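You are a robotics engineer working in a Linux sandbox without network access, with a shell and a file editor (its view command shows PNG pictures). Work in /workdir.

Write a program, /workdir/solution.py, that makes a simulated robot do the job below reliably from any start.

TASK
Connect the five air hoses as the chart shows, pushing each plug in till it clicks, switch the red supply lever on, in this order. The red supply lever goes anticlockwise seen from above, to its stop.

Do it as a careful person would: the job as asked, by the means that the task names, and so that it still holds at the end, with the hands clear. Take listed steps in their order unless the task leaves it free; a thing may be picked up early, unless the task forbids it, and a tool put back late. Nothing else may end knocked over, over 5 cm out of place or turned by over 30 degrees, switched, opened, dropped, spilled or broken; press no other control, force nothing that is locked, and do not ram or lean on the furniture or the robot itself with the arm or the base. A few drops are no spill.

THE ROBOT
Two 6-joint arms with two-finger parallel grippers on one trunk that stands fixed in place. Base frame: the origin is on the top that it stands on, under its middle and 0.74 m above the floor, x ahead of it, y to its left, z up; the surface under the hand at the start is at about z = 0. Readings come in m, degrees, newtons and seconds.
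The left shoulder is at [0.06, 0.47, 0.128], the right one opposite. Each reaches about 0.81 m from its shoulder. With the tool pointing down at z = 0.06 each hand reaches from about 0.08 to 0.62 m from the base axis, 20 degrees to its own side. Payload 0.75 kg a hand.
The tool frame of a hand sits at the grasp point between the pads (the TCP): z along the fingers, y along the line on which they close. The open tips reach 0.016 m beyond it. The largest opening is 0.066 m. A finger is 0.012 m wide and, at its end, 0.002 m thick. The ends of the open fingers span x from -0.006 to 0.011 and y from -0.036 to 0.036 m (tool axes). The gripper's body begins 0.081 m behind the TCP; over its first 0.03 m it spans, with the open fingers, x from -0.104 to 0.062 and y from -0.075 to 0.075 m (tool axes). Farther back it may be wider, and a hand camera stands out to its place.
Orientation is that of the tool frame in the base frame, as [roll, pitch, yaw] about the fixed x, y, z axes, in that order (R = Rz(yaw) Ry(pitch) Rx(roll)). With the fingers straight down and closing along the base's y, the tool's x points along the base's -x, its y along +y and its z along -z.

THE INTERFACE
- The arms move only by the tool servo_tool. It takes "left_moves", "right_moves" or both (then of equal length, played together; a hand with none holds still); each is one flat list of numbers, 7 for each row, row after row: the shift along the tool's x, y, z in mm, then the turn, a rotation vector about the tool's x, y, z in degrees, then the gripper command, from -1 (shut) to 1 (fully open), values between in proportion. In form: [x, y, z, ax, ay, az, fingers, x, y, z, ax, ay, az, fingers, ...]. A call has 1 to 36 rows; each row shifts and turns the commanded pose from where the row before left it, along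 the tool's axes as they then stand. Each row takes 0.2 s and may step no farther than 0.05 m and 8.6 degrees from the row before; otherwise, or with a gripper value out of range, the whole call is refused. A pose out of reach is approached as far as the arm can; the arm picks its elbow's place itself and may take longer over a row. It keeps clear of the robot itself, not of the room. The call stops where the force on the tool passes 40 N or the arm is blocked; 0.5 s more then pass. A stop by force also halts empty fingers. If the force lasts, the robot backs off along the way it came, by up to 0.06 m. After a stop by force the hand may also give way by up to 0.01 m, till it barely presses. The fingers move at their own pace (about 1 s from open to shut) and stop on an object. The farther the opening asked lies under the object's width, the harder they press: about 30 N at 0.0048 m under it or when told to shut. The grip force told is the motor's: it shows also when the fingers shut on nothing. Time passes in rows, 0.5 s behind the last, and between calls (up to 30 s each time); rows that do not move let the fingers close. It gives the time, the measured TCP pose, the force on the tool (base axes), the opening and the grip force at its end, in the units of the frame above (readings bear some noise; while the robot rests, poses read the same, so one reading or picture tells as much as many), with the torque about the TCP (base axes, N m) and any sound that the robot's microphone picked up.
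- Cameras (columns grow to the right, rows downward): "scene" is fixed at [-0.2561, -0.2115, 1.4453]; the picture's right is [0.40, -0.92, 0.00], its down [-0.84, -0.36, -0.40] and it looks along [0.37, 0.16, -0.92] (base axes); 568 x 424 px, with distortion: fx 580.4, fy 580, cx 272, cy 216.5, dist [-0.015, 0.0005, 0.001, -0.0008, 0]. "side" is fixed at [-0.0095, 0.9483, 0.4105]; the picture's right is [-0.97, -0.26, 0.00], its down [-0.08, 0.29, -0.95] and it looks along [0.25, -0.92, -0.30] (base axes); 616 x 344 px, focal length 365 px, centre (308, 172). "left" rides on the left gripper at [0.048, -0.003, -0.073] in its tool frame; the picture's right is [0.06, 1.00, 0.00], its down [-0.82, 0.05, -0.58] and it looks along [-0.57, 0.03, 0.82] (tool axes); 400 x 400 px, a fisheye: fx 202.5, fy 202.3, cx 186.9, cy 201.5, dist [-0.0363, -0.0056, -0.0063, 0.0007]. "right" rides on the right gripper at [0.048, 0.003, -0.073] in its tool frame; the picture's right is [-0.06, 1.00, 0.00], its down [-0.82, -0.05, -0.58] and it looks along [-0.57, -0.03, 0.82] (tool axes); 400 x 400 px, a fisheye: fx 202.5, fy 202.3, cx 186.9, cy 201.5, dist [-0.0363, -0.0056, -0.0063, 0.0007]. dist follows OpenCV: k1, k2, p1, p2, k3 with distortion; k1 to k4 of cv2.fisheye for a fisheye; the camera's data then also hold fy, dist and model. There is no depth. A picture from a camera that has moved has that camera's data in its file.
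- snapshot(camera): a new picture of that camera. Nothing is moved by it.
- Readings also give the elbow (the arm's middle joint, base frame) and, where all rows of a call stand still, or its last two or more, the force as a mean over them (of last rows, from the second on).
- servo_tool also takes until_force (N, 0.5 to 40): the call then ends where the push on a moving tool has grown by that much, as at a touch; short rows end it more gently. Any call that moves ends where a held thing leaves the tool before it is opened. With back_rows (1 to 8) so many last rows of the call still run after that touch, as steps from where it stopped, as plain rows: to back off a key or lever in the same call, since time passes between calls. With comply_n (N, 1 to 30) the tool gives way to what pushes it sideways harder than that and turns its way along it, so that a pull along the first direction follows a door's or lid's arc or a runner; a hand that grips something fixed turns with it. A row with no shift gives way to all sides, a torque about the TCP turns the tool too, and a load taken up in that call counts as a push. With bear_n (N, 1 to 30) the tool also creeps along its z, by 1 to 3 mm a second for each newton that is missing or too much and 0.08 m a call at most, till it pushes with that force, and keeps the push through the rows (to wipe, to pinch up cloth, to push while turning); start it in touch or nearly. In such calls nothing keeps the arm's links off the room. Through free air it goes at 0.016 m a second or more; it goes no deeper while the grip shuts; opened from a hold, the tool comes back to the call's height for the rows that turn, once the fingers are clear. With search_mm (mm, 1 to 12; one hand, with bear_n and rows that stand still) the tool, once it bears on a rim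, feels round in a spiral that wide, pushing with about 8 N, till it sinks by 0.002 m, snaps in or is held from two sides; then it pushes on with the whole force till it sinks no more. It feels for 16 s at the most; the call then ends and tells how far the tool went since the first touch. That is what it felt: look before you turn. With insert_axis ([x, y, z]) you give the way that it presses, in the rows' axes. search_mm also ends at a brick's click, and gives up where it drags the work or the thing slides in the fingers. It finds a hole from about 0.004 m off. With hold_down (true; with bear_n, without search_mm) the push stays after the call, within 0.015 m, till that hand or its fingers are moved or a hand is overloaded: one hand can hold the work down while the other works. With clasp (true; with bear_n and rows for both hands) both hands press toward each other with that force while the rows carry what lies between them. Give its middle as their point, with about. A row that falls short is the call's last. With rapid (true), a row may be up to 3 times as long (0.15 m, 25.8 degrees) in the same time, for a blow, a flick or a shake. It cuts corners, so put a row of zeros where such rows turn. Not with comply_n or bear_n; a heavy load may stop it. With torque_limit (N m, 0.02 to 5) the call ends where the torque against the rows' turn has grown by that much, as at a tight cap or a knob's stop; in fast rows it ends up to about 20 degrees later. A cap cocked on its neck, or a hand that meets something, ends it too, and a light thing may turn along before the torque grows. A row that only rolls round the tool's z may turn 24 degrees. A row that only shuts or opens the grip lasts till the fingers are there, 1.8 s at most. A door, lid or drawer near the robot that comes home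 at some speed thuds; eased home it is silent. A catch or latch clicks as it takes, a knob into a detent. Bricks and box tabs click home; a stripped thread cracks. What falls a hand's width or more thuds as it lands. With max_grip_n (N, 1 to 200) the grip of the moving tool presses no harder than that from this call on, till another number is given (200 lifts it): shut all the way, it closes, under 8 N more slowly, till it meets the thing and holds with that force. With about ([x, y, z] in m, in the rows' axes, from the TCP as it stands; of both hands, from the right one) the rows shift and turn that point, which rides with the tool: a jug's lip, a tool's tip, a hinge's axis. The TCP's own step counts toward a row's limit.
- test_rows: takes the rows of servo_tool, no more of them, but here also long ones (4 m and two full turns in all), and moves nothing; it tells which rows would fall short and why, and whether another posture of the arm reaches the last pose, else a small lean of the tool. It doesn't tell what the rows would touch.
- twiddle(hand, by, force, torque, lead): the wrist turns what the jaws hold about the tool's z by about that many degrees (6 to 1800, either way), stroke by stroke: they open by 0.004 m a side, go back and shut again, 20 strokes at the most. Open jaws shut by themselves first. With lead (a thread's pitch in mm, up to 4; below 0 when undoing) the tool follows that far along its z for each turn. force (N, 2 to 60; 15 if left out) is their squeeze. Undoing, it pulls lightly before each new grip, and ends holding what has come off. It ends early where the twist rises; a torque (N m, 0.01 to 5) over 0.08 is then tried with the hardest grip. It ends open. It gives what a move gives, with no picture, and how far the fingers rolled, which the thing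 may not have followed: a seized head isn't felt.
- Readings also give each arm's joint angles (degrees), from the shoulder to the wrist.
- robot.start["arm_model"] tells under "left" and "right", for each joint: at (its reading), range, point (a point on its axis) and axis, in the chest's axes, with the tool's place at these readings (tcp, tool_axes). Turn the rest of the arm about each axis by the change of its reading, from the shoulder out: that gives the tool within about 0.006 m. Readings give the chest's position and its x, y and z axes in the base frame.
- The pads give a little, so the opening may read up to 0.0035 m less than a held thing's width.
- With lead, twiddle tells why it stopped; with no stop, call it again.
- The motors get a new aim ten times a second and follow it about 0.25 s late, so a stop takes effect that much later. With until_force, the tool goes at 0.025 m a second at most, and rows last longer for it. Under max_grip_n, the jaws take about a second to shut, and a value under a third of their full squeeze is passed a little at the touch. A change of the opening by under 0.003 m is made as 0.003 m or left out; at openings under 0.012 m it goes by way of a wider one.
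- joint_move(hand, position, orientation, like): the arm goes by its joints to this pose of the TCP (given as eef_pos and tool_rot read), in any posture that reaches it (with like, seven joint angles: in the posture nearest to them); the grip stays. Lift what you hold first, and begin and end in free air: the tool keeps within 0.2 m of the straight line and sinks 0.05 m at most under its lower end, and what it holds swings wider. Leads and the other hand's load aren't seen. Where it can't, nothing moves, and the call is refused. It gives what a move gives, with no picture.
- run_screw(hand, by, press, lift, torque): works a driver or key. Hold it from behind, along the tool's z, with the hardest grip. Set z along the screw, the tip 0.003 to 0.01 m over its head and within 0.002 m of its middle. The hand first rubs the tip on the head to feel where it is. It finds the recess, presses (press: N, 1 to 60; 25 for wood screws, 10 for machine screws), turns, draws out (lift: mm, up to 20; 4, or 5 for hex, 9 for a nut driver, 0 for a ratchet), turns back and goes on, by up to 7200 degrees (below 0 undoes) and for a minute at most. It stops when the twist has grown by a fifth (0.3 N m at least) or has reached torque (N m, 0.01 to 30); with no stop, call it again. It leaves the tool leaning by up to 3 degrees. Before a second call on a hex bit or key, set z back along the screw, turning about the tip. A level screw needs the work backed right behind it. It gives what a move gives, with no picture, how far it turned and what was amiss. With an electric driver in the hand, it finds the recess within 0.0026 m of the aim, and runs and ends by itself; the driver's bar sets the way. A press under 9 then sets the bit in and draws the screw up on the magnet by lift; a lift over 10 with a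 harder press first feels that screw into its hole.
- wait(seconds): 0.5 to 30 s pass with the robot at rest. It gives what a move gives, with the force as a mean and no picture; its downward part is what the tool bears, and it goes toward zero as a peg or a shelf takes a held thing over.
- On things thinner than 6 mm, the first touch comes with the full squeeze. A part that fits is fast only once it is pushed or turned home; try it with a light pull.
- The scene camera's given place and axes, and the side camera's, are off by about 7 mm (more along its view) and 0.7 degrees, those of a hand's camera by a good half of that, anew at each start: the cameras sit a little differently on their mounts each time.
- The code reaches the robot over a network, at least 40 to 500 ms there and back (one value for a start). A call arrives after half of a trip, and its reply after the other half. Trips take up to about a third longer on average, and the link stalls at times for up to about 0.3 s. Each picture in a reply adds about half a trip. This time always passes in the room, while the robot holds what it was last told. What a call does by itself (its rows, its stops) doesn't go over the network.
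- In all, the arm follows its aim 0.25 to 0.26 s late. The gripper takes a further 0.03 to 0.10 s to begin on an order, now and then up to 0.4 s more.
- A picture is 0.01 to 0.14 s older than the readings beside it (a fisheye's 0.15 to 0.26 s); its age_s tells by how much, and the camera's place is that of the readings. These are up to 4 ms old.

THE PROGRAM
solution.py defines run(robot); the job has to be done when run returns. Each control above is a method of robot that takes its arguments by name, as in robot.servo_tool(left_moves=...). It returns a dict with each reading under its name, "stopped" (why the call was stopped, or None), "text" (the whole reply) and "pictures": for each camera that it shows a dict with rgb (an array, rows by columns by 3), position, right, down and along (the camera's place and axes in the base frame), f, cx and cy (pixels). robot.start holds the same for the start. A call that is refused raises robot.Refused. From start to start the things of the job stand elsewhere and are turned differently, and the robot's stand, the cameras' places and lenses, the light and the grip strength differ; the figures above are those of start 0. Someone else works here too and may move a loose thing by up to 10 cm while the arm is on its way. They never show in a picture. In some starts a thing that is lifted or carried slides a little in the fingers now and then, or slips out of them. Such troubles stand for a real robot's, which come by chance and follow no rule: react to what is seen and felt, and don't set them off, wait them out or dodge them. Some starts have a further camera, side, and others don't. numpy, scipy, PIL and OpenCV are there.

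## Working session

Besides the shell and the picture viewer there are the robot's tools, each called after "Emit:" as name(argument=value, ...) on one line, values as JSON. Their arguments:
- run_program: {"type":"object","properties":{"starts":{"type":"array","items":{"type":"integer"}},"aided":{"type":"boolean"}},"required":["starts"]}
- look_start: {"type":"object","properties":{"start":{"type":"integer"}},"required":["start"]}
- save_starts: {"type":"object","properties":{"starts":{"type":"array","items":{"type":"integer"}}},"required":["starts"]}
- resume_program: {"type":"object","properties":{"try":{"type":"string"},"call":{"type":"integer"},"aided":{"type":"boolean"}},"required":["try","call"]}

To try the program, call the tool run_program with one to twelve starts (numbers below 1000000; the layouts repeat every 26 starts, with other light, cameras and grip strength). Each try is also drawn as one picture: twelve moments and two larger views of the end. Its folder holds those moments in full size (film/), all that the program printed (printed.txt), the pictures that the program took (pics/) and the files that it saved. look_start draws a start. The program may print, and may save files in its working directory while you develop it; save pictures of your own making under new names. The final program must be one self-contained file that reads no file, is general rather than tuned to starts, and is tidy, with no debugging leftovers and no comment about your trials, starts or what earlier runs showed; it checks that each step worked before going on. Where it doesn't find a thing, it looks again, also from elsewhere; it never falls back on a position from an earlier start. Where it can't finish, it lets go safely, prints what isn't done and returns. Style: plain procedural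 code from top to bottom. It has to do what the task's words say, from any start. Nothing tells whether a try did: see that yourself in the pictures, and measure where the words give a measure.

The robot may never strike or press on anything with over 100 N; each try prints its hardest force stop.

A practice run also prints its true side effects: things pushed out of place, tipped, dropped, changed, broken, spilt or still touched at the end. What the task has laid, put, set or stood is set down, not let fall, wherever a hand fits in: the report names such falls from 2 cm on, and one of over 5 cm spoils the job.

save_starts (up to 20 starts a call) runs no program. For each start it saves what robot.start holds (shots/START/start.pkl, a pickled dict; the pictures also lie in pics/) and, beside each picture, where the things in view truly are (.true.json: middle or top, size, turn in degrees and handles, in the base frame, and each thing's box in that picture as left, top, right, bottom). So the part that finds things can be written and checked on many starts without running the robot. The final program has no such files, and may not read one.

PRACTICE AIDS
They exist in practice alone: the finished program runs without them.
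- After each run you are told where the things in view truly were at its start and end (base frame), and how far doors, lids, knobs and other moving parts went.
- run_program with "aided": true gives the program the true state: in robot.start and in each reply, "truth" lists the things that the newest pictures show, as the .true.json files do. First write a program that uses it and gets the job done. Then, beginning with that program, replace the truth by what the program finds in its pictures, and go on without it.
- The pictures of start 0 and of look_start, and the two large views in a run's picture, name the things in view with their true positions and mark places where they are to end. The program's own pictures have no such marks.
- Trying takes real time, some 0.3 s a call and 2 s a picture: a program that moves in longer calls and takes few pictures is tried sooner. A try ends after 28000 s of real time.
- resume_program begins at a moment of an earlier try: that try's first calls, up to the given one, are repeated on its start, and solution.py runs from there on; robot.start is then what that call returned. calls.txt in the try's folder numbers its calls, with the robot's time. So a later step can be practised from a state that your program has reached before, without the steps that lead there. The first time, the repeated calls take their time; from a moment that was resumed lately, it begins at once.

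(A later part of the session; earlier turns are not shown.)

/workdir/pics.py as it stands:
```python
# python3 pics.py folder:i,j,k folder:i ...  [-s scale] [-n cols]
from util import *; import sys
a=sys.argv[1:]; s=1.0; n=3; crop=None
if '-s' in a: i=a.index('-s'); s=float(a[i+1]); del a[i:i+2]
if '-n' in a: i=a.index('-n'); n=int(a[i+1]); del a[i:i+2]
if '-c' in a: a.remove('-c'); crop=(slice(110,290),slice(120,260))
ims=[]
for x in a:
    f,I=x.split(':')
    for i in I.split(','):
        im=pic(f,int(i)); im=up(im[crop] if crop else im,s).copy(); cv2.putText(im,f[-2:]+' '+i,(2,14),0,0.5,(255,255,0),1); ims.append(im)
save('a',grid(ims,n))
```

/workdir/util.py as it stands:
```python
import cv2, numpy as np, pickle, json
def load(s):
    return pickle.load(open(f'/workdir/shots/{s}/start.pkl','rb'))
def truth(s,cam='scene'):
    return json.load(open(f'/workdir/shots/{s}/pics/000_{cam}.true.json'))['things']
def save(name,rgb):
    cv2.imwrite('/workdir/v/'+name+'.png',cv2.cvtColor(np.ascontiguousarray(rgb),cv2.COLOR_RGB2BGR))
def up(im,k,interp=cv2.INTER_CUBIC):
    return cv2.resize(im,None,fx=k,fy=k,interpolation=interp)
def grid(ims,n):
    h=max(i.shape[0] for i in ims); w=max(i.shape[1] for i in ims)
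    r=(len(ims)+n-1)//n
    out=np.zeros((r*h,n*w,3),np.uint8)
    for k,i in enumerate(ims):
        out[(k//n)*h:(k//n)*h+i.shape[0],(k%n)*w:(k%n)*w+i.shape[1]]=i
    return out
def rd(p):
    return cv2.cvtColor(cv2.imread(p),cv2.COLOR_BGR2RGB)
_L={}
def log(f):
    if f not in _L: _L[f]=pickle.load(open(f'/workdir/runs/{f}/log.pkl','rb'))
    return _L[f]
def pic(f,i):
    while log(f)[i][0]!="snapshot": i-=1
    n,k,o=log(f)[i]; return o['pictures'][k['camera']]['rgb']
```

```bash
cd /workdir && sed -n 255,575p runs/027_start130/dev.txt | cut -c1-170 | grep -v "press -" | head -220
```

```text
   [pic 345 left]
   held True score 0.42 body 1.00 hose 0.90 [2.3 1.  9.2] [ 0.2  0.  -0.1] TRUTH err [0.5 0.5 0.5] pitch err -0.3
   mouth [ 0.2 -0.3  0.2] [0. 0. 0.]
   press 2.0 0 [ 1.7 -0.5 -0.3] [ 2.3 -3.3  5.8] [-5.5  6.3 -1. ] 17.0  
   press 4.0 2 [ 3.1 -0.1  0.2] [ 2.3 -3.3  5.8] [-7.   5.6  0.9] 17.0  
   press 5.0 4 [ 3.9 -0.2  0.1] [ 2.3 -3.3  5.8] [-9.5  5.8  1.5] 17.0  
   press 6.0 8 [5.3 0.1 0.3] [ 2.3 -3.3  5.8] [-13.4   6.5   1.7] 17.0  
   press 8.0 13 [9.8 0.4 0. ] [ 2.3 -3.3  5.8] [-15.6   5.5  -1.7] 17.0  
   press 12.8 18 [11.4  0.3 -0.1] [ 2.3 -3.3  5.8] [-20.3   8.3   1.4] 17.0  
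   press 14.4 23 [15.7  0.6 -0.1] [ 2.3 -3.3  5.8] [-18.1   6.3  -0.4] 16.9 SNAP 
   press 17.7 16 [15.6  0.4 -0. ] [ 2.3 -3.3  5.8] [-25.4   9.4   0.1] 16.9 SNAP 
   press 13.6 0 [15.7 -0.  -0.1] [ 2.3 -3.3  5.8] [-0.6  2.2  1.8] 16.9 SNAP 
The blue hose has clicked into SUPPLY P2
   [pic 365 left]
   [pic 368 left]
   [pic 369 right]
  look 3 yel(0.09,0.03,-101) yel(0.16,0.37,76) blu(0.19,-0.11,-126) 
   [pic 371 left]
  closer blue [ 0.188 -0.114] cost 2.7 -> (array([ 0.19 , -0.114]), -125)
575 left blue [ 0.19  -0.114] [-125.    0.   20.] 0.038 grasp 2.7 cost 12.7 -> MAIN 1 PINNED
   down [ 0.8  0.4 -0.8] gap 1.0 [-1.3  4.5  2.9] width 16.9 lifted 16.9
   [pic 378 left]
   [pic 385 left]
   held True score 0.40 body 1.00 hose 0.80 [ 1.1  1.  10.7] [ 0.  20.   3.3] TRUTH err [1.3 1.4 1. ] pitch err -0.6
   mouth [ 0.  -0.5  0. ] [0. 0. 0.]
   press 2.0 0 [ 0.5 -0.9 -1.1] [ 5.5 -2.1  8.4] [-4.8  9.2  0.6] 16.9  
   press 4.0 2 [3.9 1.  0.3] [ 5.5 -2.1  8.4] [-7.1  8.6 -1. ] 16.9  
   press 5.0 4 [4.8 0.5 0.2] [ 5.5 -2.1  8.4] [-7.   3.6  1.5] 16.9  
   press 6.0 8 [5.9 0.2 0.1] [ 5.5 -2.1  8.4] [-12.4   8.8   0.3] 16.9  
   press 8.0 13 [10.8  0.5  0.1] [ 5.5 -2.1  8.4] [-12.2  -1.9   0.4] 16.9  
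   press 13.8 18 [12.3  0.2  0.1] [ 5.5 -2.1  8.4] [-19.2   8.8   2.5] 16.9  
   STOPPED left 609.1 stopped in row 3 (left hand): the arm was blocked; the commanded pose is now the measured one
   press 15.3 23 [13.8 -0.2 -0.3] [ 5.5 -2.1  8.4] [ 1.  -4.9  2.5] 16.9  
   STOPPED left 610.9 stopped in row 7 (left hand): the arm was blocked; the commanded pose is now the measured one
   press 15.6 20 [14.  -0.3 -0.3] [ 5.5 -2.1  8.4] [ 2.1 -4.5  0. ] 16.9  ROCK
   STOPPED left 612.5 stopped in row 5 (left hand): the arm was blocked; the commanded pose is now the measured one
   press 15.6 28 [13.9 -0.4  1. ] [ 5.5 -2.1  8.4] [ 1.  -5.4  4.5] 16.9  
   STOPPED left 613.9 stopped in row 5 (left hand): the arm was blocked; the commanded pose is now the measured one
   press 15.6 32 [13.9 -0.3  0.9] [ 5.5 -2.1  8.4] [ 2.5 -3.4  0.6] 16.9  
   press 11.9 0 [13.7 -0.1  0.7] [ 5.5 -2.1  8.4] [-1.8  5.1 -5.6] 16.9  
   WITHDRAW
   NOT SEATED [ 1.1  1.  10.7]
   [pic 413 left]
   [pic 416 left]
   [pic 417 right]
  look 3 yel(0.09,0.03,-102) yel(0.16,0.37,77) blu(0.18,-0.02,-67) 
   [pic 419 left]
  closer blue [ 0.177 -0.019] cost 1.9 -> (array([ 0.18 , -0.018]), -67)
646 left blue [ 0.18  -0.018] [-67.   0.  10.] 0.038 grasp 0.0 cost 1.0 -> MAIN 1 
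   down [-0.1 -0.1  0.3] gap 2.3 [-0.2 -1.1  2.3] width 16.7 lifted 16.7
   [pic 426 left]
   [pic 433 left]
   held True score 0.40 body 1.00 hose 0.80 [1.  0.9 9.3] [ 0.  10.  11.6] TRUTH err [2.  1.  0.8] pitch err -0.6
   mouth [ 0.  -0.8 -0. ] [0. 0. 0.]
   press 2.0 0 [ 2.1 -0.2  0.4] [ 4.1 -2.   7.5] [-6.3  9.1 -0.1] 16.7  
   press 4.0 2 [ 2.1 -0.2  0.4] [ 4.1 -1.9  7.3] [-8.2 10.4  0.6] 16.7  
   press 5.0 4 [2.4 0.2 0.5] [ 4.1 -2.   7. ] [-10.3   9.5   2.7] 16.7  
   press 6.0 8 [5.8 0.8 0.7] [ 4.1 -2.   7. ] [-12.5   6.4   1.2] 16.7  
   press 8.0 13 [10.1  0.5  0.6] [ 4.1 -2.   7. ] [-14.8   6.9  -0.2] 16.7  
   press 13.1 18 [11.4  0.5  0.3] [ 4.1 -2.   7. ] [-19.9  10.3   1.2] 16.7  
   STOPPED left 679.4 stopped in row 4 (left hand): the arm was blocked; the commanded pose is now the measured one
   press 14.4 23 [10.9  0.1  0.2] [ 4.1 -2.   7. ] [ 1.3 -4.7  4.3] 16.7  
   STOPPED left 681.3 stopped in row 7 (left hand): the arm was blocked; the commanded pose is now the measured one
   press 13.9 20 [12.7 -0.1  0.4] [ 4.1 -2.   7. ] [ 2.5 -4.7  3.7] 16.5  ROCK
   STOPPED left 682.8 stopped in row 5 (left hand): the arm was blocked; the commanded pose is now the measured one
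   press 15.6 28 [14.7  0.1  0.9] [ 4.1 -2.   7. ] [ 3.1 -4.5  1.4] 16.3  
   STOPPED left 684.2 stopped in row 5 (left hand): the arm was blocked; the commanded pose is now the measured one
   press 15.6 32 [14.8 -0.2 -0.5] [ 4.1 -2.   7. ] [ 4.3 -9.4  3. ] 16.0  
   press 12.8 0 [14.4 -0.3  0.1] [ 4.1 -2.   7. ] [-1.3  2.8 -5.6] 15.7  
   WITHDRAW
   NOT SEATED [1.  0.9 9.3]
   [pic 461 left]
   [pic 464 left]
   [pic 465 right]
  look 3 yel(0.09,0.03,-101) yel(0.16,0.37,77) blu(0.18,-0.02,-73) {('blue', 'red')}
   [pic 467 left]
  closer blue [ 0.176 -0.02 ] cost 3.4 -> (array([ 0.18 , -0.019]), -68)
716 left blue [ 0.18  -0.019] [-68.   0.  10.] 0.038 grasp 0.0 cost 2.0 -> MAIN 1 
   down [-0.  -0.7  0.6] gap 2.7 [ 1.1 -0.6  3.4] width 14.8 lifted 14.8
   [pic 474 left]
   [pic 481 left]
   held True score 0.45 body 1.00 hose 0.80 [ 3.  -0.   9.4] [ 0. 10. 29.] TRUTH err [0.6 0.6 0.1] pitch err -0.6
   mouth [-2.8  1.4 -3.6] [0. 0. 0.]
   press 2.0 0 [ 1.8 -0.3  1.4] [ 4.7 -3.   8.5] [-5.5  9.   0.5] 14.8  
   press 4.0 2 [ 2.6 -0.4  1.1] [ 4.7 -2.8  8. ] [-7.9  8.7  0.3] 14.8  
   press 5.0 4 [ 3.4 -1.4  1.9] [ 4.7 -2.8  8. ] [-11.4  10.4   3.6] 14.8  
   press 6.0 8 [ 3.4 -0.8  1.4] [ 4.7 -2.8  8. ] [-13.    7.7   2.8] 14.8  
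   press 8.0 13 [12.5 -1.3  2.9] [ 4.7 -2.8  8. ] [-14.1   6.2   0.9] 14.8  
   press 15.5 18 [14.2 -0.9  1.7] [ 4.7 -2.8  8. ] [-17.5   5.4   4. ] 14.8  
   STOPPED left 765.0 stopped in row 4 (left hand): the arm was blocked; the commanded pose is now the measured one
   press 15.6 23 [15.9 -1.1  1.1] [ 4.7 -2.8  8. ] [ 4.4 -8.9  3.9] 14.8  
   STOPPED left 767.0 stopped in row 8 (left hand): the arm was blocked; the commanded pose is now the measured one
   press 15.6 20 [16.9 -0.8  0.8] [ 4.7 -2.8  8. ] [ 2.2 -7.3  6.1] 14.8 SNAP ROCK
   press 18.9 16 [16.8 -0.4  0.8] [ 4.7 -2.8  8. ] [-24.5  13.8  -7.7] 14.8 SNAP 
   press 14.8 0 [16.8 -0.4  0.6] [ 4.7 -2.8  8. ] [-2.   1.3 -3.3] 14.8 SNAP 
The blue hose has clicked into MAIN 1
   [pic 516 left]
   [pic 519 left]
   [pic 520 right]
  look 3 yel(0.09,0.03,-101) yel(0.16,0.37,77) 
   [pic 522 left]
  closer yellow [0.086 0.031] cost 7.7 -> (array([0.087, 0.03 ]), -103)
788 left yellow [0.087 0.03 ] [-103.  -12.   10.] 0.038 grasp 2.8 cost 7.0 -> (array([ 0.05, -0.07]), -139) 
   down [ 0.7 -0.2  0.4] gap 0.4 [0.5 1.1 6.3] width 16.6 lifted 16.6
   [pic 536 left]
   [pic 539 left]
   [pic 540 right]
  look 3 yel(0.05,-0.07,-133) yel(0.15,0.25,88) 
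   [pic 542 left]
  closer yellow [0.149 0.253] cost 0.6 -> (array([0.15 , 0.252]), 89)
824 left yellow [0.15  0.252] [89.  0. 10.] 0.038 grasp 0.0 cost 0.0 -> START 2 
   down [-0.1  0.8 -0.6] gap 1.3 [-0.4 -0.4  3.2] width 16.9 lifted 16.9
   [pic 549 left]
   [pic 556 left]
   held True score 0.43 body 1.00 hose 0.80 [3.8 0.2 9. ] [ 0.  10.   1.3] TRUTH err [0.5 0.7 0.3] pitch err 0.3
   mouth [-0.   0.7  0. ] [0. 0. 0.]
   press 2.0 0 [ 0.9  0.4 -0.6] [ 4.5 -2.3  5. ] [-3.9  3.  -0.3] 16.9  
   press 4.0 2 [ 3.  -0.6  0. ] [ 4.5 -2.3  5. ] [-7.1  3.8 -0.4] 16.9  
   press 5.0 4 [ 4.2 -0.3  0. ] [ 4.5 -2.3  5. ] [-10.7   4.3   0.9] 16.9  
   press 6.0 8 [ 5.  -0.1  0.1] [ 4.5 -2.3  5. ] [-11.7   2.7  -0.3] 16.9  
   press 8.0 13 [ 9.5 -0.   0.2] [ 4.5 -2.3  5. ] [-15.1   2.5  -2. ] 16.9  
   press 12.5 18 [11.4  0.   0. ] [ 4.5 -2.3  5. ] [-19.9   3.7   1.7] 16.9  
   press 14.4 23 [15.3  0.  -0.1] [ 4.5 -2.3  5. ] [-16.4   1.8   0.9] 16.9 SNAP 
   press 17.3 16 [15.3  0.1 -0.1] [ 4.5 -2.3  5. ] [-22.7   3.7  -0.4] 16.9 SNAP 
   press 13.3 0 [15.4 -0.2 -0.1] [ 4.5 -2.3  5. ] [ 4.3 -1.3  1.5] 16.9 SNAP 
The yellow hose has clicked into START 2
   [pic 576 left]
   [pic 579 left]
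   [pic 580 right]
  look 3 yel(0.11,0.10,-124) 
   [pic 582 left]
  closer yellow [0.106 0.096] cost 1.8 -> (array([0.107, 0.095]), -125)
877 left yellow [0.107 0.095] [-125.    0.   10.] 0.038 grasp 0.9 cost 0.9 -> MAIN 14 
   down [ 0.2  0.  -0.2] gap 1.8 [ 1.  -1.2  3.3] width 17.0 lifted 17.0
   [pic 589 left]
   [pic 596 left]
   held True score 0.43 body 1.00 hose 1.00 [2.2 0.3 9.5] [ 0.  10.   0.6] TRUTH err [1.1 0.5 1.1] pitch err -0.3
   mouth [0.  0.3 0.1] [0. 0. 0.]
   press 2.0 0 [ 1.3 -0.4 -0.5] [ 2.9 -3.   7.1] [-5.1  7.8 -0.4] 16.9  
   press 4.0 2 [ 3.  -0.4  0.7] [ 2.9 -3.   7.1] [-5.7  5.7  1.3] 16.9  
   press 5.0 4 [ 4.2 -0.1  0.6] [ 2.9 -3.   7.1] [-8.2  7.3  0.1] 16.9  
   press 6.0 8 [9.2 0.1 0.5] [ 2.9 -3.   7.1] [-8.4  3.1 -1. ] 16.9  
   press 8.0 13 [10.4 -0.   0.2] [ 2.9 -3.   7.1] [-13.2   2.   -0.1] 16.9  
   press 13.4 18 [12.   0.   0.1] [ 2.9 -3.   7.1] [-20.1   9.6   1. ] 16.9  
   press 15.0 23 [16.1  0.3  0.1] [ 2.9 -3.   7.1] [-18.6   8.1   1.7] 16.9 SNAP 
   press 18.1 16 [16.1  0.2  0. ] [ 2.9 -3.   7.1] [-25.6  10.8   2.5] 16.9 SNAP 
   press 14.1 0 [16.2 -0.2 -0.2] [ 2.9 -3.   7.1] [ 2.1 -3.3  4. ] 16.9 SNAP 
The yellow hose has clicked into MAIN 14
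   [pic 616 left]
   inspect 0 -0.3 score 0.44 filled 1.00 side 0.4
   [pic 618 left]
   inspect 1 0.5 score 0.39 filled 1.00 side 0.4
   [pic 620 left]
   inspect 2 0.4 score 0.39 filled 1.00 side 0.1
   [pic 622 left]
   inspect 3 0.4 score 0.39 filled 1.00 side -0.8
   [pic 624 left]
   inspect 4 -0.1 score 0.45 filled 1.00 side 0.5
   [pic 626 left]
   inspect 5 3.2 score 0.38 filled 1.00 side -0.2
   press 0.4 0 [ 1.6 -0.1 -0.1] [ 4.1 -2.8  8. ] [-5.4  9.3  0. ] 27.9  
   press 3.4 0 [ 4.6 -0.9  0.4] [ 3.5 -2.3  7.8] [-4.8  8.9  0.5] 27.9  
   press 6.4 0 [ 5.6 -0.2 -0.1] [ 3.8 -2.2  7.9] [-4.5  7.9 -0.1] 27.9  
   press 9.4 0 [ 9.5 -0.  -0.2] [ 3.8 -2.2  8. ] [-4.8  9.9  0. ] 27.9  
   press 12.4 0 [12.2 -0.6  0.1] [ 3.8 -1.9  8. ] [-6.5 10.1  0.3] 27.9  
   again 14.8
   press 14.4 8 [12.5 -0.6 -0.5] [ 3.8 -1.9  8. ] [-15.2  11.5   1.9] 14.8  
   press 15.5 18 [13.1 -0.2 -0.3] [ 3.8 -1.9  8. ] [-15.5   1.2   7.3] 14.8  
   STOPPED left 950.6 stopped in row 4 (left hand): the arm was blocked; the commanded pose is now the measured one
   press 15.6 23 [13.3 -0.4 -0.2] [ 3.8 -1.9  8. ] [ 0.  -2.5  4. ] 14.8  
   STOPPED left 952.5 stopped in row 7 (left hand): the arm was blocked; the commanded pose is now the measured one
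   press 15.6 20 [13.2 -0.1  0.6] [ 3.8 -1.9  8. ] [ 0.3 -3.   2.5] 14.8  ROCK
   STOPPED left 954.0 stopped in row 5 (left hand): the arm was blocked; the commanded pose is now the measured one
   press 15.6 28 [13.7 -0.3  1. ] [ 3.8 -1.9  8. ] [ 2.8 -6.   3.4] 14.8  
   STOPPED left 955.4 stopped in row 5 (left hand): the arm was blocked; the commanded pose is now the measured one
   press 15.6 32 [13.8 -0.2  1.1] [ 3.8 -1.9  8. ] [ 3.6 -8.   4.5] 14.8  
   press 11.8 0 [13.6 -0.   0.8] [ 3.8 -1.9  8. ] [ 2.4 -4.7 -1.3] 14.8  
   [pic 648 left]
   inspect 5 2.8 score 0.38 filled 1.00 side -0.3
   press 0.8 0 [0.7 0.2 0.3] [ 3.8 -2.   7.8] [-5.6  9.2  0.2] 27.7  
   press 3.8 0 [ 3.6  0.1 -0.1] [ 3.9 -2.   7.9] [-4.9  8.8 -0.1] 27.7  
   press 6.8 0 [ 6.  -0.5 -0.2] [ 4.3 -1.8  8. ] [-5.9  9.6 -1.4] 27.7  
   press 9.8 0 [9.8 0.2 0.5] [ 4.2 -1.9  7.7] [-5.9  8.7 -0.7] 27.7  
   press 12.8 0 [12.8 -0.2 -0.2] [ 4.2 -1.8  7.9] [-5.7  8.9 -0.4] 27.7  
   again 14.8
   press 14.8 8 [13.  -0.  -0.1] [ 4.2 -1.8  7.9] [-17.1  12.5   2.7] 14.8  
   press 15.6 18 [13.9 -0.1 -0.2] [ 4.2 -1.8  7.9] [-14.3  -1.    7.3] 14.8  
   STOPPED left 977.2 stopped in row 4 (left hand): the arm was blocked; the commanded pose is now the measured one
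   press 15.6 23 [13.9 -0.3 -0.1] [ 4.2 -1.8  7.9] [ 2.3 -4.6  4.1] 14.8  
   STOPPED left 979.1 stopped in row 7 (left hand): the arm was blocked; the commanded pose is now the measured one
   press 15.6 20 [15.3  0.  -0.1] [ 4.2 -1.8  7.9] [ 2.  -6.3  6. ] 14.8  ROCK
   STOPPED left 980.6 stopped in row 5 (left hand): the arm was blocked; the commanded pose is now the measured one
   press 15.6 28 [14.8  0.3  0.4] [ 4.2 -1.8  7.9] [ 1.6 -3.6  1.9] 14.8  
   STOPPED left 982.0 stopped in row 5 (left hand): the arm was blocked; the commanded pose is now the measured one
   press 15.6 32 [14.4  0.2  0.6] [ 4.2 -1.8  7.9] [ 3.7 -7.1  3.6] 14.8  
   press 12.4 0 [14.3  0.1  0.7] [ 4.2 -1.8  7.9] [-1.5  1.3 -5.6] 14.8  
   [pic 671 left]
   inspect 5 3.1 score 0.39 filled 1.00 side -0.1
   press 0.5 0 [0.7 1.  0.2] [ 4.1 -2.3  7.8] [-4.7  8.9 -0.8] 27.7  
   press 3.5 0 [ 3.3 -0.1  0.4] [ 4.2 -2.2  7.6] [-4.9  8.6 -0.7] 27.7  
   press 6.5 0 [ 5.8  0.6 -0. ] [ 4.6 -2.5  7.6] [-5.5  8.7 -1. ] 27.7  
   press 9.5 0 [ 9.4 -0.3 -0.2] [ 4.6 -2.4  7.7] [-5.4  9.2 -1.1] 27.8  
   press 12.5 0 [11.6 -0.4  0.5] [ 5.1 -2.2  7.4] [-6.5  8.7 -0.2] 27.7  
   again 14.8
   press 14.5 8 [12.3 -0.2 -0.1] [ 5.1 -2.2  7.4] [-14.9   8.3   2.2] 14.8  
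   press 15.3 18 [12.9 -0.1 -0.2] [ 5.1 -2.2  7.4] [-17.9   5.4   4.8] 14.8  
   STOPPED left 1003.9 stopped in row 3 (left hand): the arm was blocked; the commanded pose is now the measured one
   press 15.6 23 [13.1 -0.2 -0.2] [ 5.1 -2.2  7.4] [ 3.3 -5.5  4.8] 14.8  
   STOPPED left 1005.7 stopped in row 7 (left hand): the arm was blocked; the commanded pose is now the measured one
   press 15.6 20 [13.  -0.1 -0.3] [ 5.1 -2.2  7.4] [ 0.2 -1.   0. ] 14.8  ROCK
   STOPPED left 1007.2 stopped in row 5 (left hand): the arm was blocked; the commanded pose is now the measured one
   press 15.6 28 [13.4  0.   0.5] [ 5.1 -2.2  7.4] [ 0.9 -3.   2.7] 14.8  
   STOPPED left 1008.6 stopped in row 5 (left hand): the arm was blocked; the commanded pose is now the measured one
   press 15.6 32 [13.5  0.1  0.3] [ 5.1 -2.2  7.4] [ 2.3 -5.9  3.2] 14.8  
   press 11.5 0 [13.1  0.1  0.3] [ 5.1 -2.2  7.4] [ 0.2 -2.7  0. ] 14.8  
   [pic 694 left]
   inspect 5 2.8 score 0.39 filled 1.00 side 0.2
   [pic 698 right]
   inspect 6 -0.3 score 0.39 filled 1.00 side 0.7
   [pic 700 right]
```

```bash
cd /workdir && python3 story.py 027_start130 0 15
```

```text
(no output)
```

View /workdir/v/a.png

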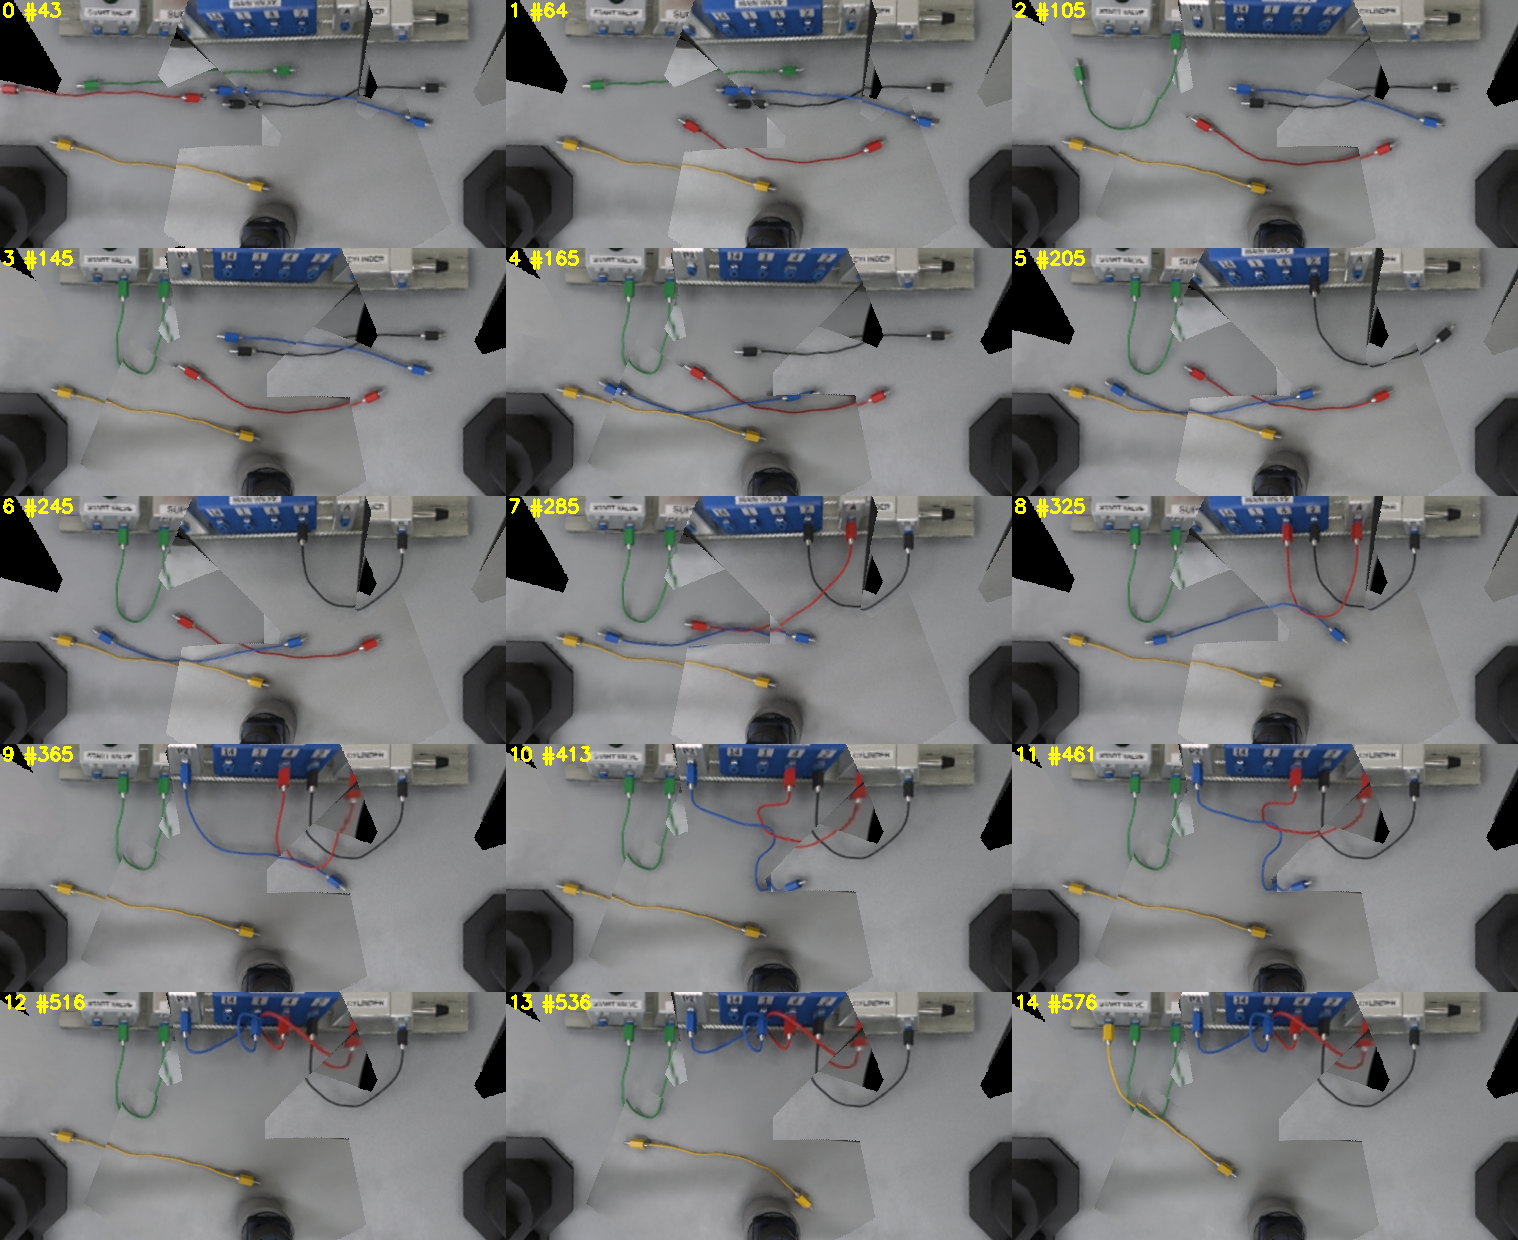

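```bash
cd /workdir && python3 pics.py 027_start130:291,331,371,378,385,419,433,481,626 -n 3 -s 1.2
```

```text
(no output)
```

View /workdir/v/a.png

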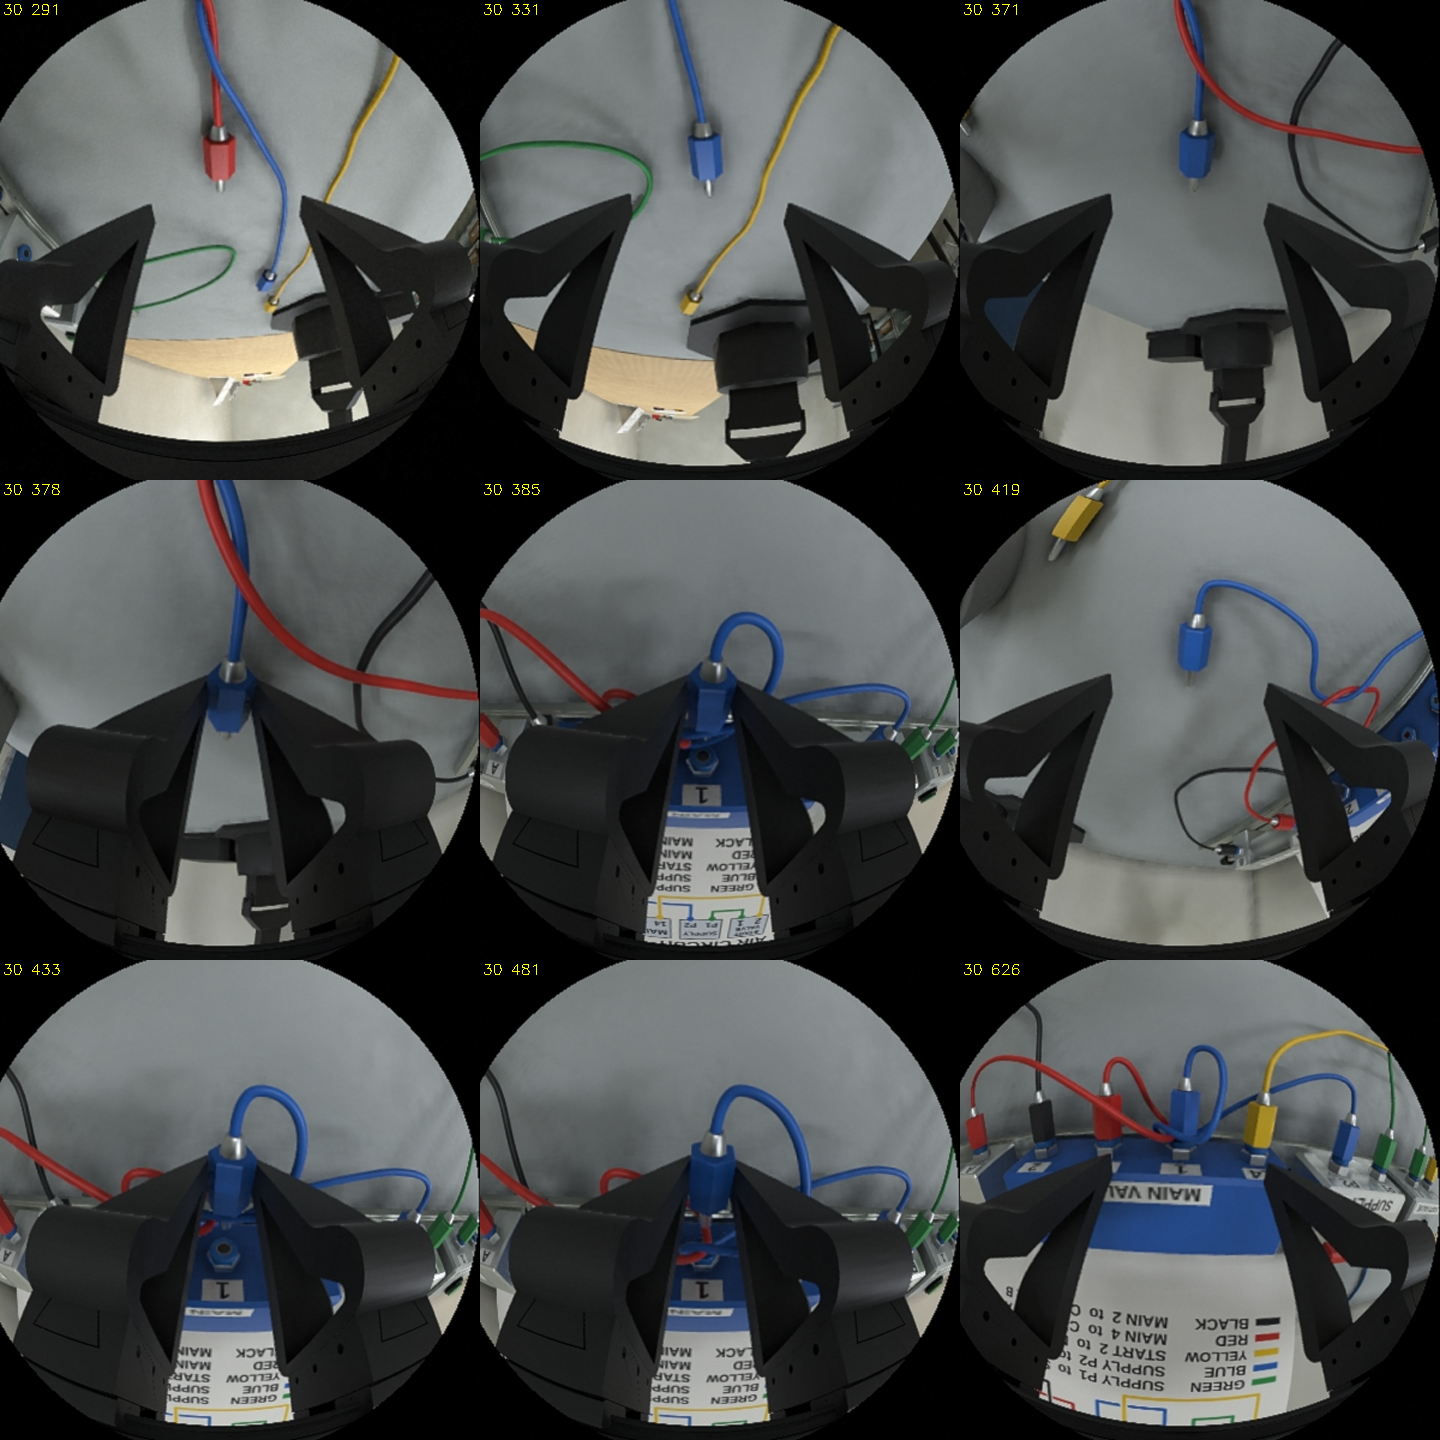

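```bash
cd /workdir && for d in $(ls runs | grep -E "^02[1-7]_"); do python3 summ.py $d | grep -E "PINNED|TUG|FAIL" | sed "s/^/$d /" | cut -c1-170; done; ls runs | grep -E "^02[1-7]_" | wc -l
```

```text
021_start0 #203 R black .25 .03 84 . 10 5.7 5.5 -> M2 h217(-1) h223(-1) P(4,1) h239(-14) h245(-16) P(4,1) h261(-16) P(4,1) h277(-16) P(4,0) h293(-16) FAIL
021_start0 #634 L blue .33 .03 -117 12 10 8.0 16.6 -> 'TUG' .32 -.06 -.14 .05 PINNED <F40>
021_start0 (gone blue #650) #660 R blue .35 .01 44 . 10 5.3 28.0 -> 'TUG' .32 -.07 -.14 .05 PINNED pinch3.0
021_start12 #167 L yellow .13 .09 -80 . 10 .4 13.6 -> 'TUG' .11 .14 -.08 .13 pinch1.9
021_start14 #479 L blue .24 -.14 -104 12 20 7.6 2.1 -> M1 w15.1/15.1 FAIL <F55>
021_start14 k4 #505 R blue .24 -.14 -79 . 20 17.5 32.4 -> M1 PINNED w14.8/14.8 h520(21) P(4,-1) h536(21) P(4,-2) h552(21) P(4,-2) h568(22) P(4,-0) h584(22) <b> P(23,15!).
021_start18 k12 (gone green #563) #563 R black .34 -.04 44 . 10 .0 11.2 -> 'TUG' .30 -.08 -.12 -.09 pinch2.1
021_start8 k4 #244 L green .27 -.02 -57 . 10 8.0 18.0 -> P1 PINNED notseen#252 score 0.38 body 1.00 hose 0.00
021_start8 k4 #270 L green .27 -.02 -76 . 10 5.0 15.0 -> P1 PINNED notseen#278 score 0.42 body 1.00 hose 0.00
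021_start8 k4 #296 L green .27 -.02 -83 . . 6.8 16.8 -> P1 PINNED notseen#303 score 0.45 body 1.00 hose 0.10
021_start8 k4 #321 L green .26 -.02 -89 . 20 7.1 17.1 -> P1 PINNED notseen#328 score 0.39 body 1.00 hose 0.00
021_start8 k4 #347 L green .26 -.02 -70 . 20 7.2 17.2 -> P1 PINNED notseen#354 score 0.40 body 1.00 hose 0.10
021_start8 k4 #373 L green .26 -.02 -69 -12 . 8.1 18.1 -> P1 PINNED w16.5/16.5 h387(-2) P(23,17!)
021_start8 #757 L yellow .18 -.01 -119 . 10 .0 5.9 -> 'TUG' .21 .03 -.08 .07 pinch1.1
021_start8 (gone yellow #774) #782 L yellow .18 -.01 59 . 10 1.0 7.3 -> 'TUG' .22 .03 -.08 .07 pinch1.1
021_start8 #797 L yellow .18 -.01 -134 . 10 3.2 8.8 -> 'TUG' .22 .02 -.1 .04 pinch1.0
021_start8 #812 L yellow .18 -.01 48 . . 5.8 12.1 -> 'TUG' .23 .02 -.11 .1  pinch0.6
021_start8 #828 L yellow .18 -.01 25 . 10 9.0 16.5 -> 'TUG' .23 .02 -.11 .1  pinch1.9
022_start18 #590 L yellow .11 .02 -129 . 20 3.8 3.8 -> M14 h604(20) P(4,0) h620(20) P(4,-0) h636(20) P(4,-2) h652(20) P(8,2) h683(13) h689(13) P(4,-1) h705(8) P(4,0) FAIL
022_start19 #440 L blue .13 .19 -88 . 10 .0 19.4 -> 'TUG' .13 .13 .01 -.07 pinch2.7
022_start22 #428 L blue .12 .23 92 . . .4 .4 -> P2 h442(-12) h448(-13) P(4,-1) h464(-15) P(4,-0) h480(-16) FAIL
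022_start8 #605 L yellow .18 .17 117 12 . 1.6 11.6 -> S2 PINNED w16.5/16.5 h619(0) P(23,19!)
022_start8 #645 L yellow .18 .07 -129 . 10 2.2 12.2 -> M14 PINNED h659(12) P(18,14!).......... | lever now 92.5 | All five hoses are connected and the supply is on.
023_start28 #434 L yellow .06 -.02 -90 -12 10 1.0 12.2 -> 'TUG' .06 .05 .02 .15 <short>
023_start29 k6 #119 R black .10 -.35 245 12 10 2.1 13.9 -> 'TUG' .11 -.28 -.08 .13 pinch3.1
023_start29 k7 #206 R black .20 -.02 82 . 10 .0 14.7 -> 'TUG' .19 -.08 -.03 -.06 pinch2.0
023_start29 #616 R blue .19 .01 88 . 10 .0 12.6 -> 'TUG' .21 -.08 -.14 -.05 pinch2.7
023_start29 k4 #776 R red .21 .09 74 . 20 4.1 4.1 -> M4 w14.8/15.2 FAIL <F40>... i3=None#801 i3=None#803 i3=None#805 OUT. i5=1.4...
023_start40 #640 L red .19 .07 -58 . 10 .0 15.3 -> 'TUG' .24 .06 -.08 -.13 pinch2.0
023_start40 k12 #852 R red .29 -.02 68 . 10 1.6 28.2 -> 'TUG' .27 -.06 -.15 .  pinch2.8 <left>
023_start40 k11 #897 R red .29 -.01 231 . 10 1.0 22.9 -> 'TUG' .25 -.05 -.11 .  pinch0.0
023_start40 k10 #941 L red .29 -.01 -122 . 10 2.2 24.4 -> 'TUG' .25 -.05 -.11 .  pinch0.3
023_start40 k5 #966 R red .29 -.01 44 . 10 3.5 26.1 -> 'TUG' .25 -.05 -.11 .  pinch0.0
023_start40 k4 #985 R red .29 -.01 231 . -15 5.0 29.1 -> 'TUG' .25 -.05 -.11 .  pinch0.0
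023_start40 k4 #1005 L red .3 -.01 -137 . 10 6.2 31.6 -> 'TUG' .25 -.05 -.11 .  pinch0.0
023_start40 #1070 R red .30 -.01 215 . 10 6.9 34.6 -> 'TUG' .25 -.05 -.11 . PINNED pinch0.0
023_start40 #1086 R red .31 -.01 28 . 10 .0 32.3 -> 'TUG' .23 -.07 -.07 -.02 pinch0.0
023_start40 #1124 R red .31 -.01 31 . . 7.3 35.0 -> 'TUG' .26 -.04 -.11 .  pinch0.3
023_start49 #283 R red .18 .13 108 . 10 .0 13.7 -> 'TUG' .20 -.00 .03 -.15 pinch1.8
023_start50 #89 R black .23 -.01 58 . 10 .0 15.5 -> 'TUG' .18 -.07 -.08 -.13 pinch2.8
024_start40 bla>blu #214 L yellow .16 .05 -111 . 10 .0 18.1 -> 'TUG' .18 .11 -.02 .11 off[0.-0.0.]0.8661911010742188 pinch2.2
024_start48 #367 R blue .19 -.40 -98 -12 20 4.1 5.6 -> M1 w14.9/14.9 h382(20) P(4,1) h398(20) P(4,-1) h414(20) P(4,0) h430(20) P(4,-0) h460(16) P(4,-0) h490(14) P(4,-1) h
024_start55 k12 #269 R black .22 -.02 49 . 10 .0 9.6 -> 'TUG' .18 -.07 -.03 -.15 off[-0.0.0.]0.7583394229412079 pinch0.9
024_start55 bla>blu k12 #1063 L blue .14 -.03 64 . 10 1.0 14.0 -> P2 h1077(-5) h1083(-5) P(13,4) h1101(-13) h1107(-20) FAIL
024_start76 red>gre bla>gre k5 #342 R green .16 -.05 -26 . 10 .5 31.2 -> 'TUG' .22 -.08 -.12 -.1 PINNED off[0.91.8-0.]0.7561376512050629 pinch2.9
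024_start76 red>yel yel>blu bla>blu red>gre k7 #393 R green .08 -.15 192 . 10 2.0 29.6 -> 'TUG' .14 -.14 .03 -.15 off[0.-0.0.]0.6870262444019317 pinch1.9
024_start76 #674 L green .20 .24 -73 . 10 .1 15.7 -> 'TUG' .18 .30 -.1 -.04 offNone0.13114141821861267
024_start76 #684 L green .20 .24 -74 . -15 3.0 20.0 -> 'TUG' .18 .30 -.1 -.04 off[2.90.80.]0.6465996563434601 pinch0.6 <short>
024_start76 k12 #857 L red .21 .26 -81 . 10 .1 32.6 -> 'TUG' .22 .21 -.08 -.13 off[-1.-0.20.]0.8196348547935486 pinch1.9
024_start78 yel>red red>yel #542 L green .16 .26 62 . 10 2.6 21.9 -> 'TUG' .14 .20 .01 -.07 off[-0.0.0.]0.7385233461856842 pinch1.8
024_start78 #740 L red .26 .17 101 . 10 5.8 6.9 -> M4 w14.8/14.8 FAIL <F50>
024_start78 #762 L red .26 .16 101 . 10 5.5 15.8 -> M4 w14.8/14.8 <b> FAIL
024_start78 #782 R red .25 .15 111 . 10 .0 24.2 -> 'TUG' .25 .00 -.02 -.15 off[-4.7-1.80.]0.7126368403434754 pinch0.0
024_start78 yel>red #797 R red .25 .15 -69 . 10 1.9 27.7 -> 'TUG' .24 -.00 .03 -.15 PINNED off[9.33.7-0.]0.856539261341095 pinch0.0
024_start78 #814 L red .25 .15 78 . 10 10.6 29.8 -> M4 <b> FAIL
024_start78 #834 R red .23 .14 112 . 10 1.8 27.7 -> 'TUG' .25 -.02 .03 -.15 off[-2.8-1.10.]0.7746845185756684 pinch0.0
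024_start78 #851 L red .23 .14 -92 . 10 1.8 32.6 -> 'TUG' .21 .09 -.02 -.15 off[-2.0.10.]0.7691592305898667 pinch2.8 <F>
025_start106 #481 L yellow .07 -.02 -90 -12 10 1.0 12.1 -> 'TUG' .07 .05 .02 .15 off[0.0.0.]0.8292107820510866 pinch0.0
025_start106 #497 L yellow .07 -.02 -86 . 20 .4 13.8 -> 'TUG' .05 .11 .02 .15 off[-1.-0.1-0.]0.8041948914527894 pinch2.5
025_start106 #575 L yellow .06 .09 78 . . 2.2 2.2 -> S2 h589(0) P(8,3) h606(0) P(8,3) h623(0) P(8,2) h640(0) P(8,2) h657(0) P(4,2) h673(0) P(8,2) h690(0) P(8,2) FAIL
025_start107 k12 #273 R black .21 -.02 52 . 10 .0 9.4 -> 'TUG' .18 -.07 -.03 -.15 off[-0.0.0.]0.7544160157442094 pinch0.7
025_start107 k12 #909 R red .13 .08 101 . 10 .0 12.9 -> 'TUG' .14 .02 -.03 -.15 off[1.0.2-0.]0.6940875172615052 pinch2.2
025_start108 #247 R red .13 -.15 -83 . 10 .5 4.1 -> CA h261(-12) h267(-15) P(4,-1) h283(-18) FAIL <F>
025_start116 blu>bla k7 #250 R blue .05 -.18 117 . -15 1.3 15.6 -> 'TUG' .08 -.25 -.1 -.04 off[-0.-0.0.]0.7202096045017243 pinch2.1
025_start116 k7 #506 L yellow .11 .34 -92 . 10 .0 26.6 -> 'TUG' .11 .29 -.01 -.07 off[1.-0.-0.]0.8434606671333315 pinch2.1
025_start128 bla>blu yel>blu k7 #341 R red .09 .11 117 . 10 .0 13.4 -> 'TUG' .11 .03 -.15 off[0.90.4-0.]0.7636893630027772 pinch2.8
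025_start128 blu>yel #496 L yellow .17 .16 -109 . 10 1.8 20.6 -> 'TUG' .16 .08 -.14 .05 off[0.9-0.3-0.]0.7813823521137238 pinch2.0
025_start128 #514 L blue .06 .17 -212 . 10 .0 21.5 -> 'TUG' .15 .12 -.03 -.15 offNone0.0
025_start128 #524 L blue .06 .17 -219 . 10 .8 23.6 -> 'TUG' .11 .14 .03 -.15 off[-0.-0.0.]0.8310071766376494 pinch0.0
026_start110 k6 #212 L red .21 .13 88 . 10 .0 9.2 -> 'TUG' .21 .07 -.06 -.1  off[-0.0.0.]0.7305858075618744 pinch2.1
026_start115 red>blu bla>blu #305 R red .14 .01 105 . 10 .8 16.3 -> 'TUG' .13 -.08 .05 -.1  off[1.0.3-0.]0.7413631856441499 pinch3.1
026_start115 #362 L blue .16 -.07 90 . . 1.4 5.3 -> P2 h376(0) P(4,-0) h392(-1) P(4,-0) h408(-4) P(4,-0) h424(-8) P(4,-1) h440(-15) h446(-20) FAIL
026_start119 k5 #53 R black .33 -.05 81 . 10 .5 9.8 -> 'TUG' .32 -.13 -.11 -.1  off[3.9-0.7-0.]0.7646504998207093 pinch2.7
026_start133 k9 #505 R black .14 -.12 -106 -12 . 2.1 9.2 -> CB h519(-2) P(8,2) h536(-6) P(4,1) h552(-6) P(4,0) h568(-6) P(4,0) h584(-6) P(4,0) h600(-6) P(4,0) h616(-6) P(
026_start133 bla>red #934 L red .20 .26 -107 . 10 .0 15.4 -> 'TUG' .14 .09 -.14 .05 PINNED off[-0.0.0.]0.7792846083641052 pinch1.8
026_start133 #950 L red .17 .18 -2 . 10 .0 20.7 -> 'TUG' .09 .19 -.15 -.  off[-0.-1.-0.]0.7237025976181031 pinch2.8
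027_start130 #371 L blue .19 -.11 -125 . 20 2.7 12.7 -> M1 PINNED h385(20) <b> <b> <b> <b> P(32r,14) FAIL
027_start130 #419 L blue .18 -.01 -67 . 10 .0 1.0 -> M1 h433(10) <b> <b> <b> <b> P(32r,15) FAIL
027_start132 bla>yel #449 L yellow .07 -.02 -89 -12 10 1.0 12.0 -> 'TUG' .07 .06 .02 .15 off[-2.-0.-0.]0.8673882961273193 pinch0.0 pinch0.0
027_start142 #536 L yellow .11 .34 -92 . 10 .0 26.4 -> 'TUG' .11 .29 -.01 -.07 off[1.-0.-0.]0.8420374035835266 pinch2.4
027_start144 bla>blu k5 #249 L yellow .16 .05 -111 . 10 .0 18.9 -> 'TUG' .18 .10 -.01 .07 off[0.-0.0.]0.846737277507782 pinch1.9
027_start159 #601 R blue .18 -.18 -84 . 10 4.3 4.3 -> M1 FAIL <F>
027_start159 bla>blu k7 #635 L blue .18 -.18 -98 . 20 .4 14.5 -> 'TUG' .18 -.10 -.08 .13 PINNED off[2.-0.30.]0.7692216098308562 pinch2.9
027_start170 k4 #347 L yellow .16 .05 -113 . 10 .0 17.6 -> 'TUG' .18 .10 -.02 .11 off[0.-0.0.]0.8589689016342164 pinch2.0
62
```

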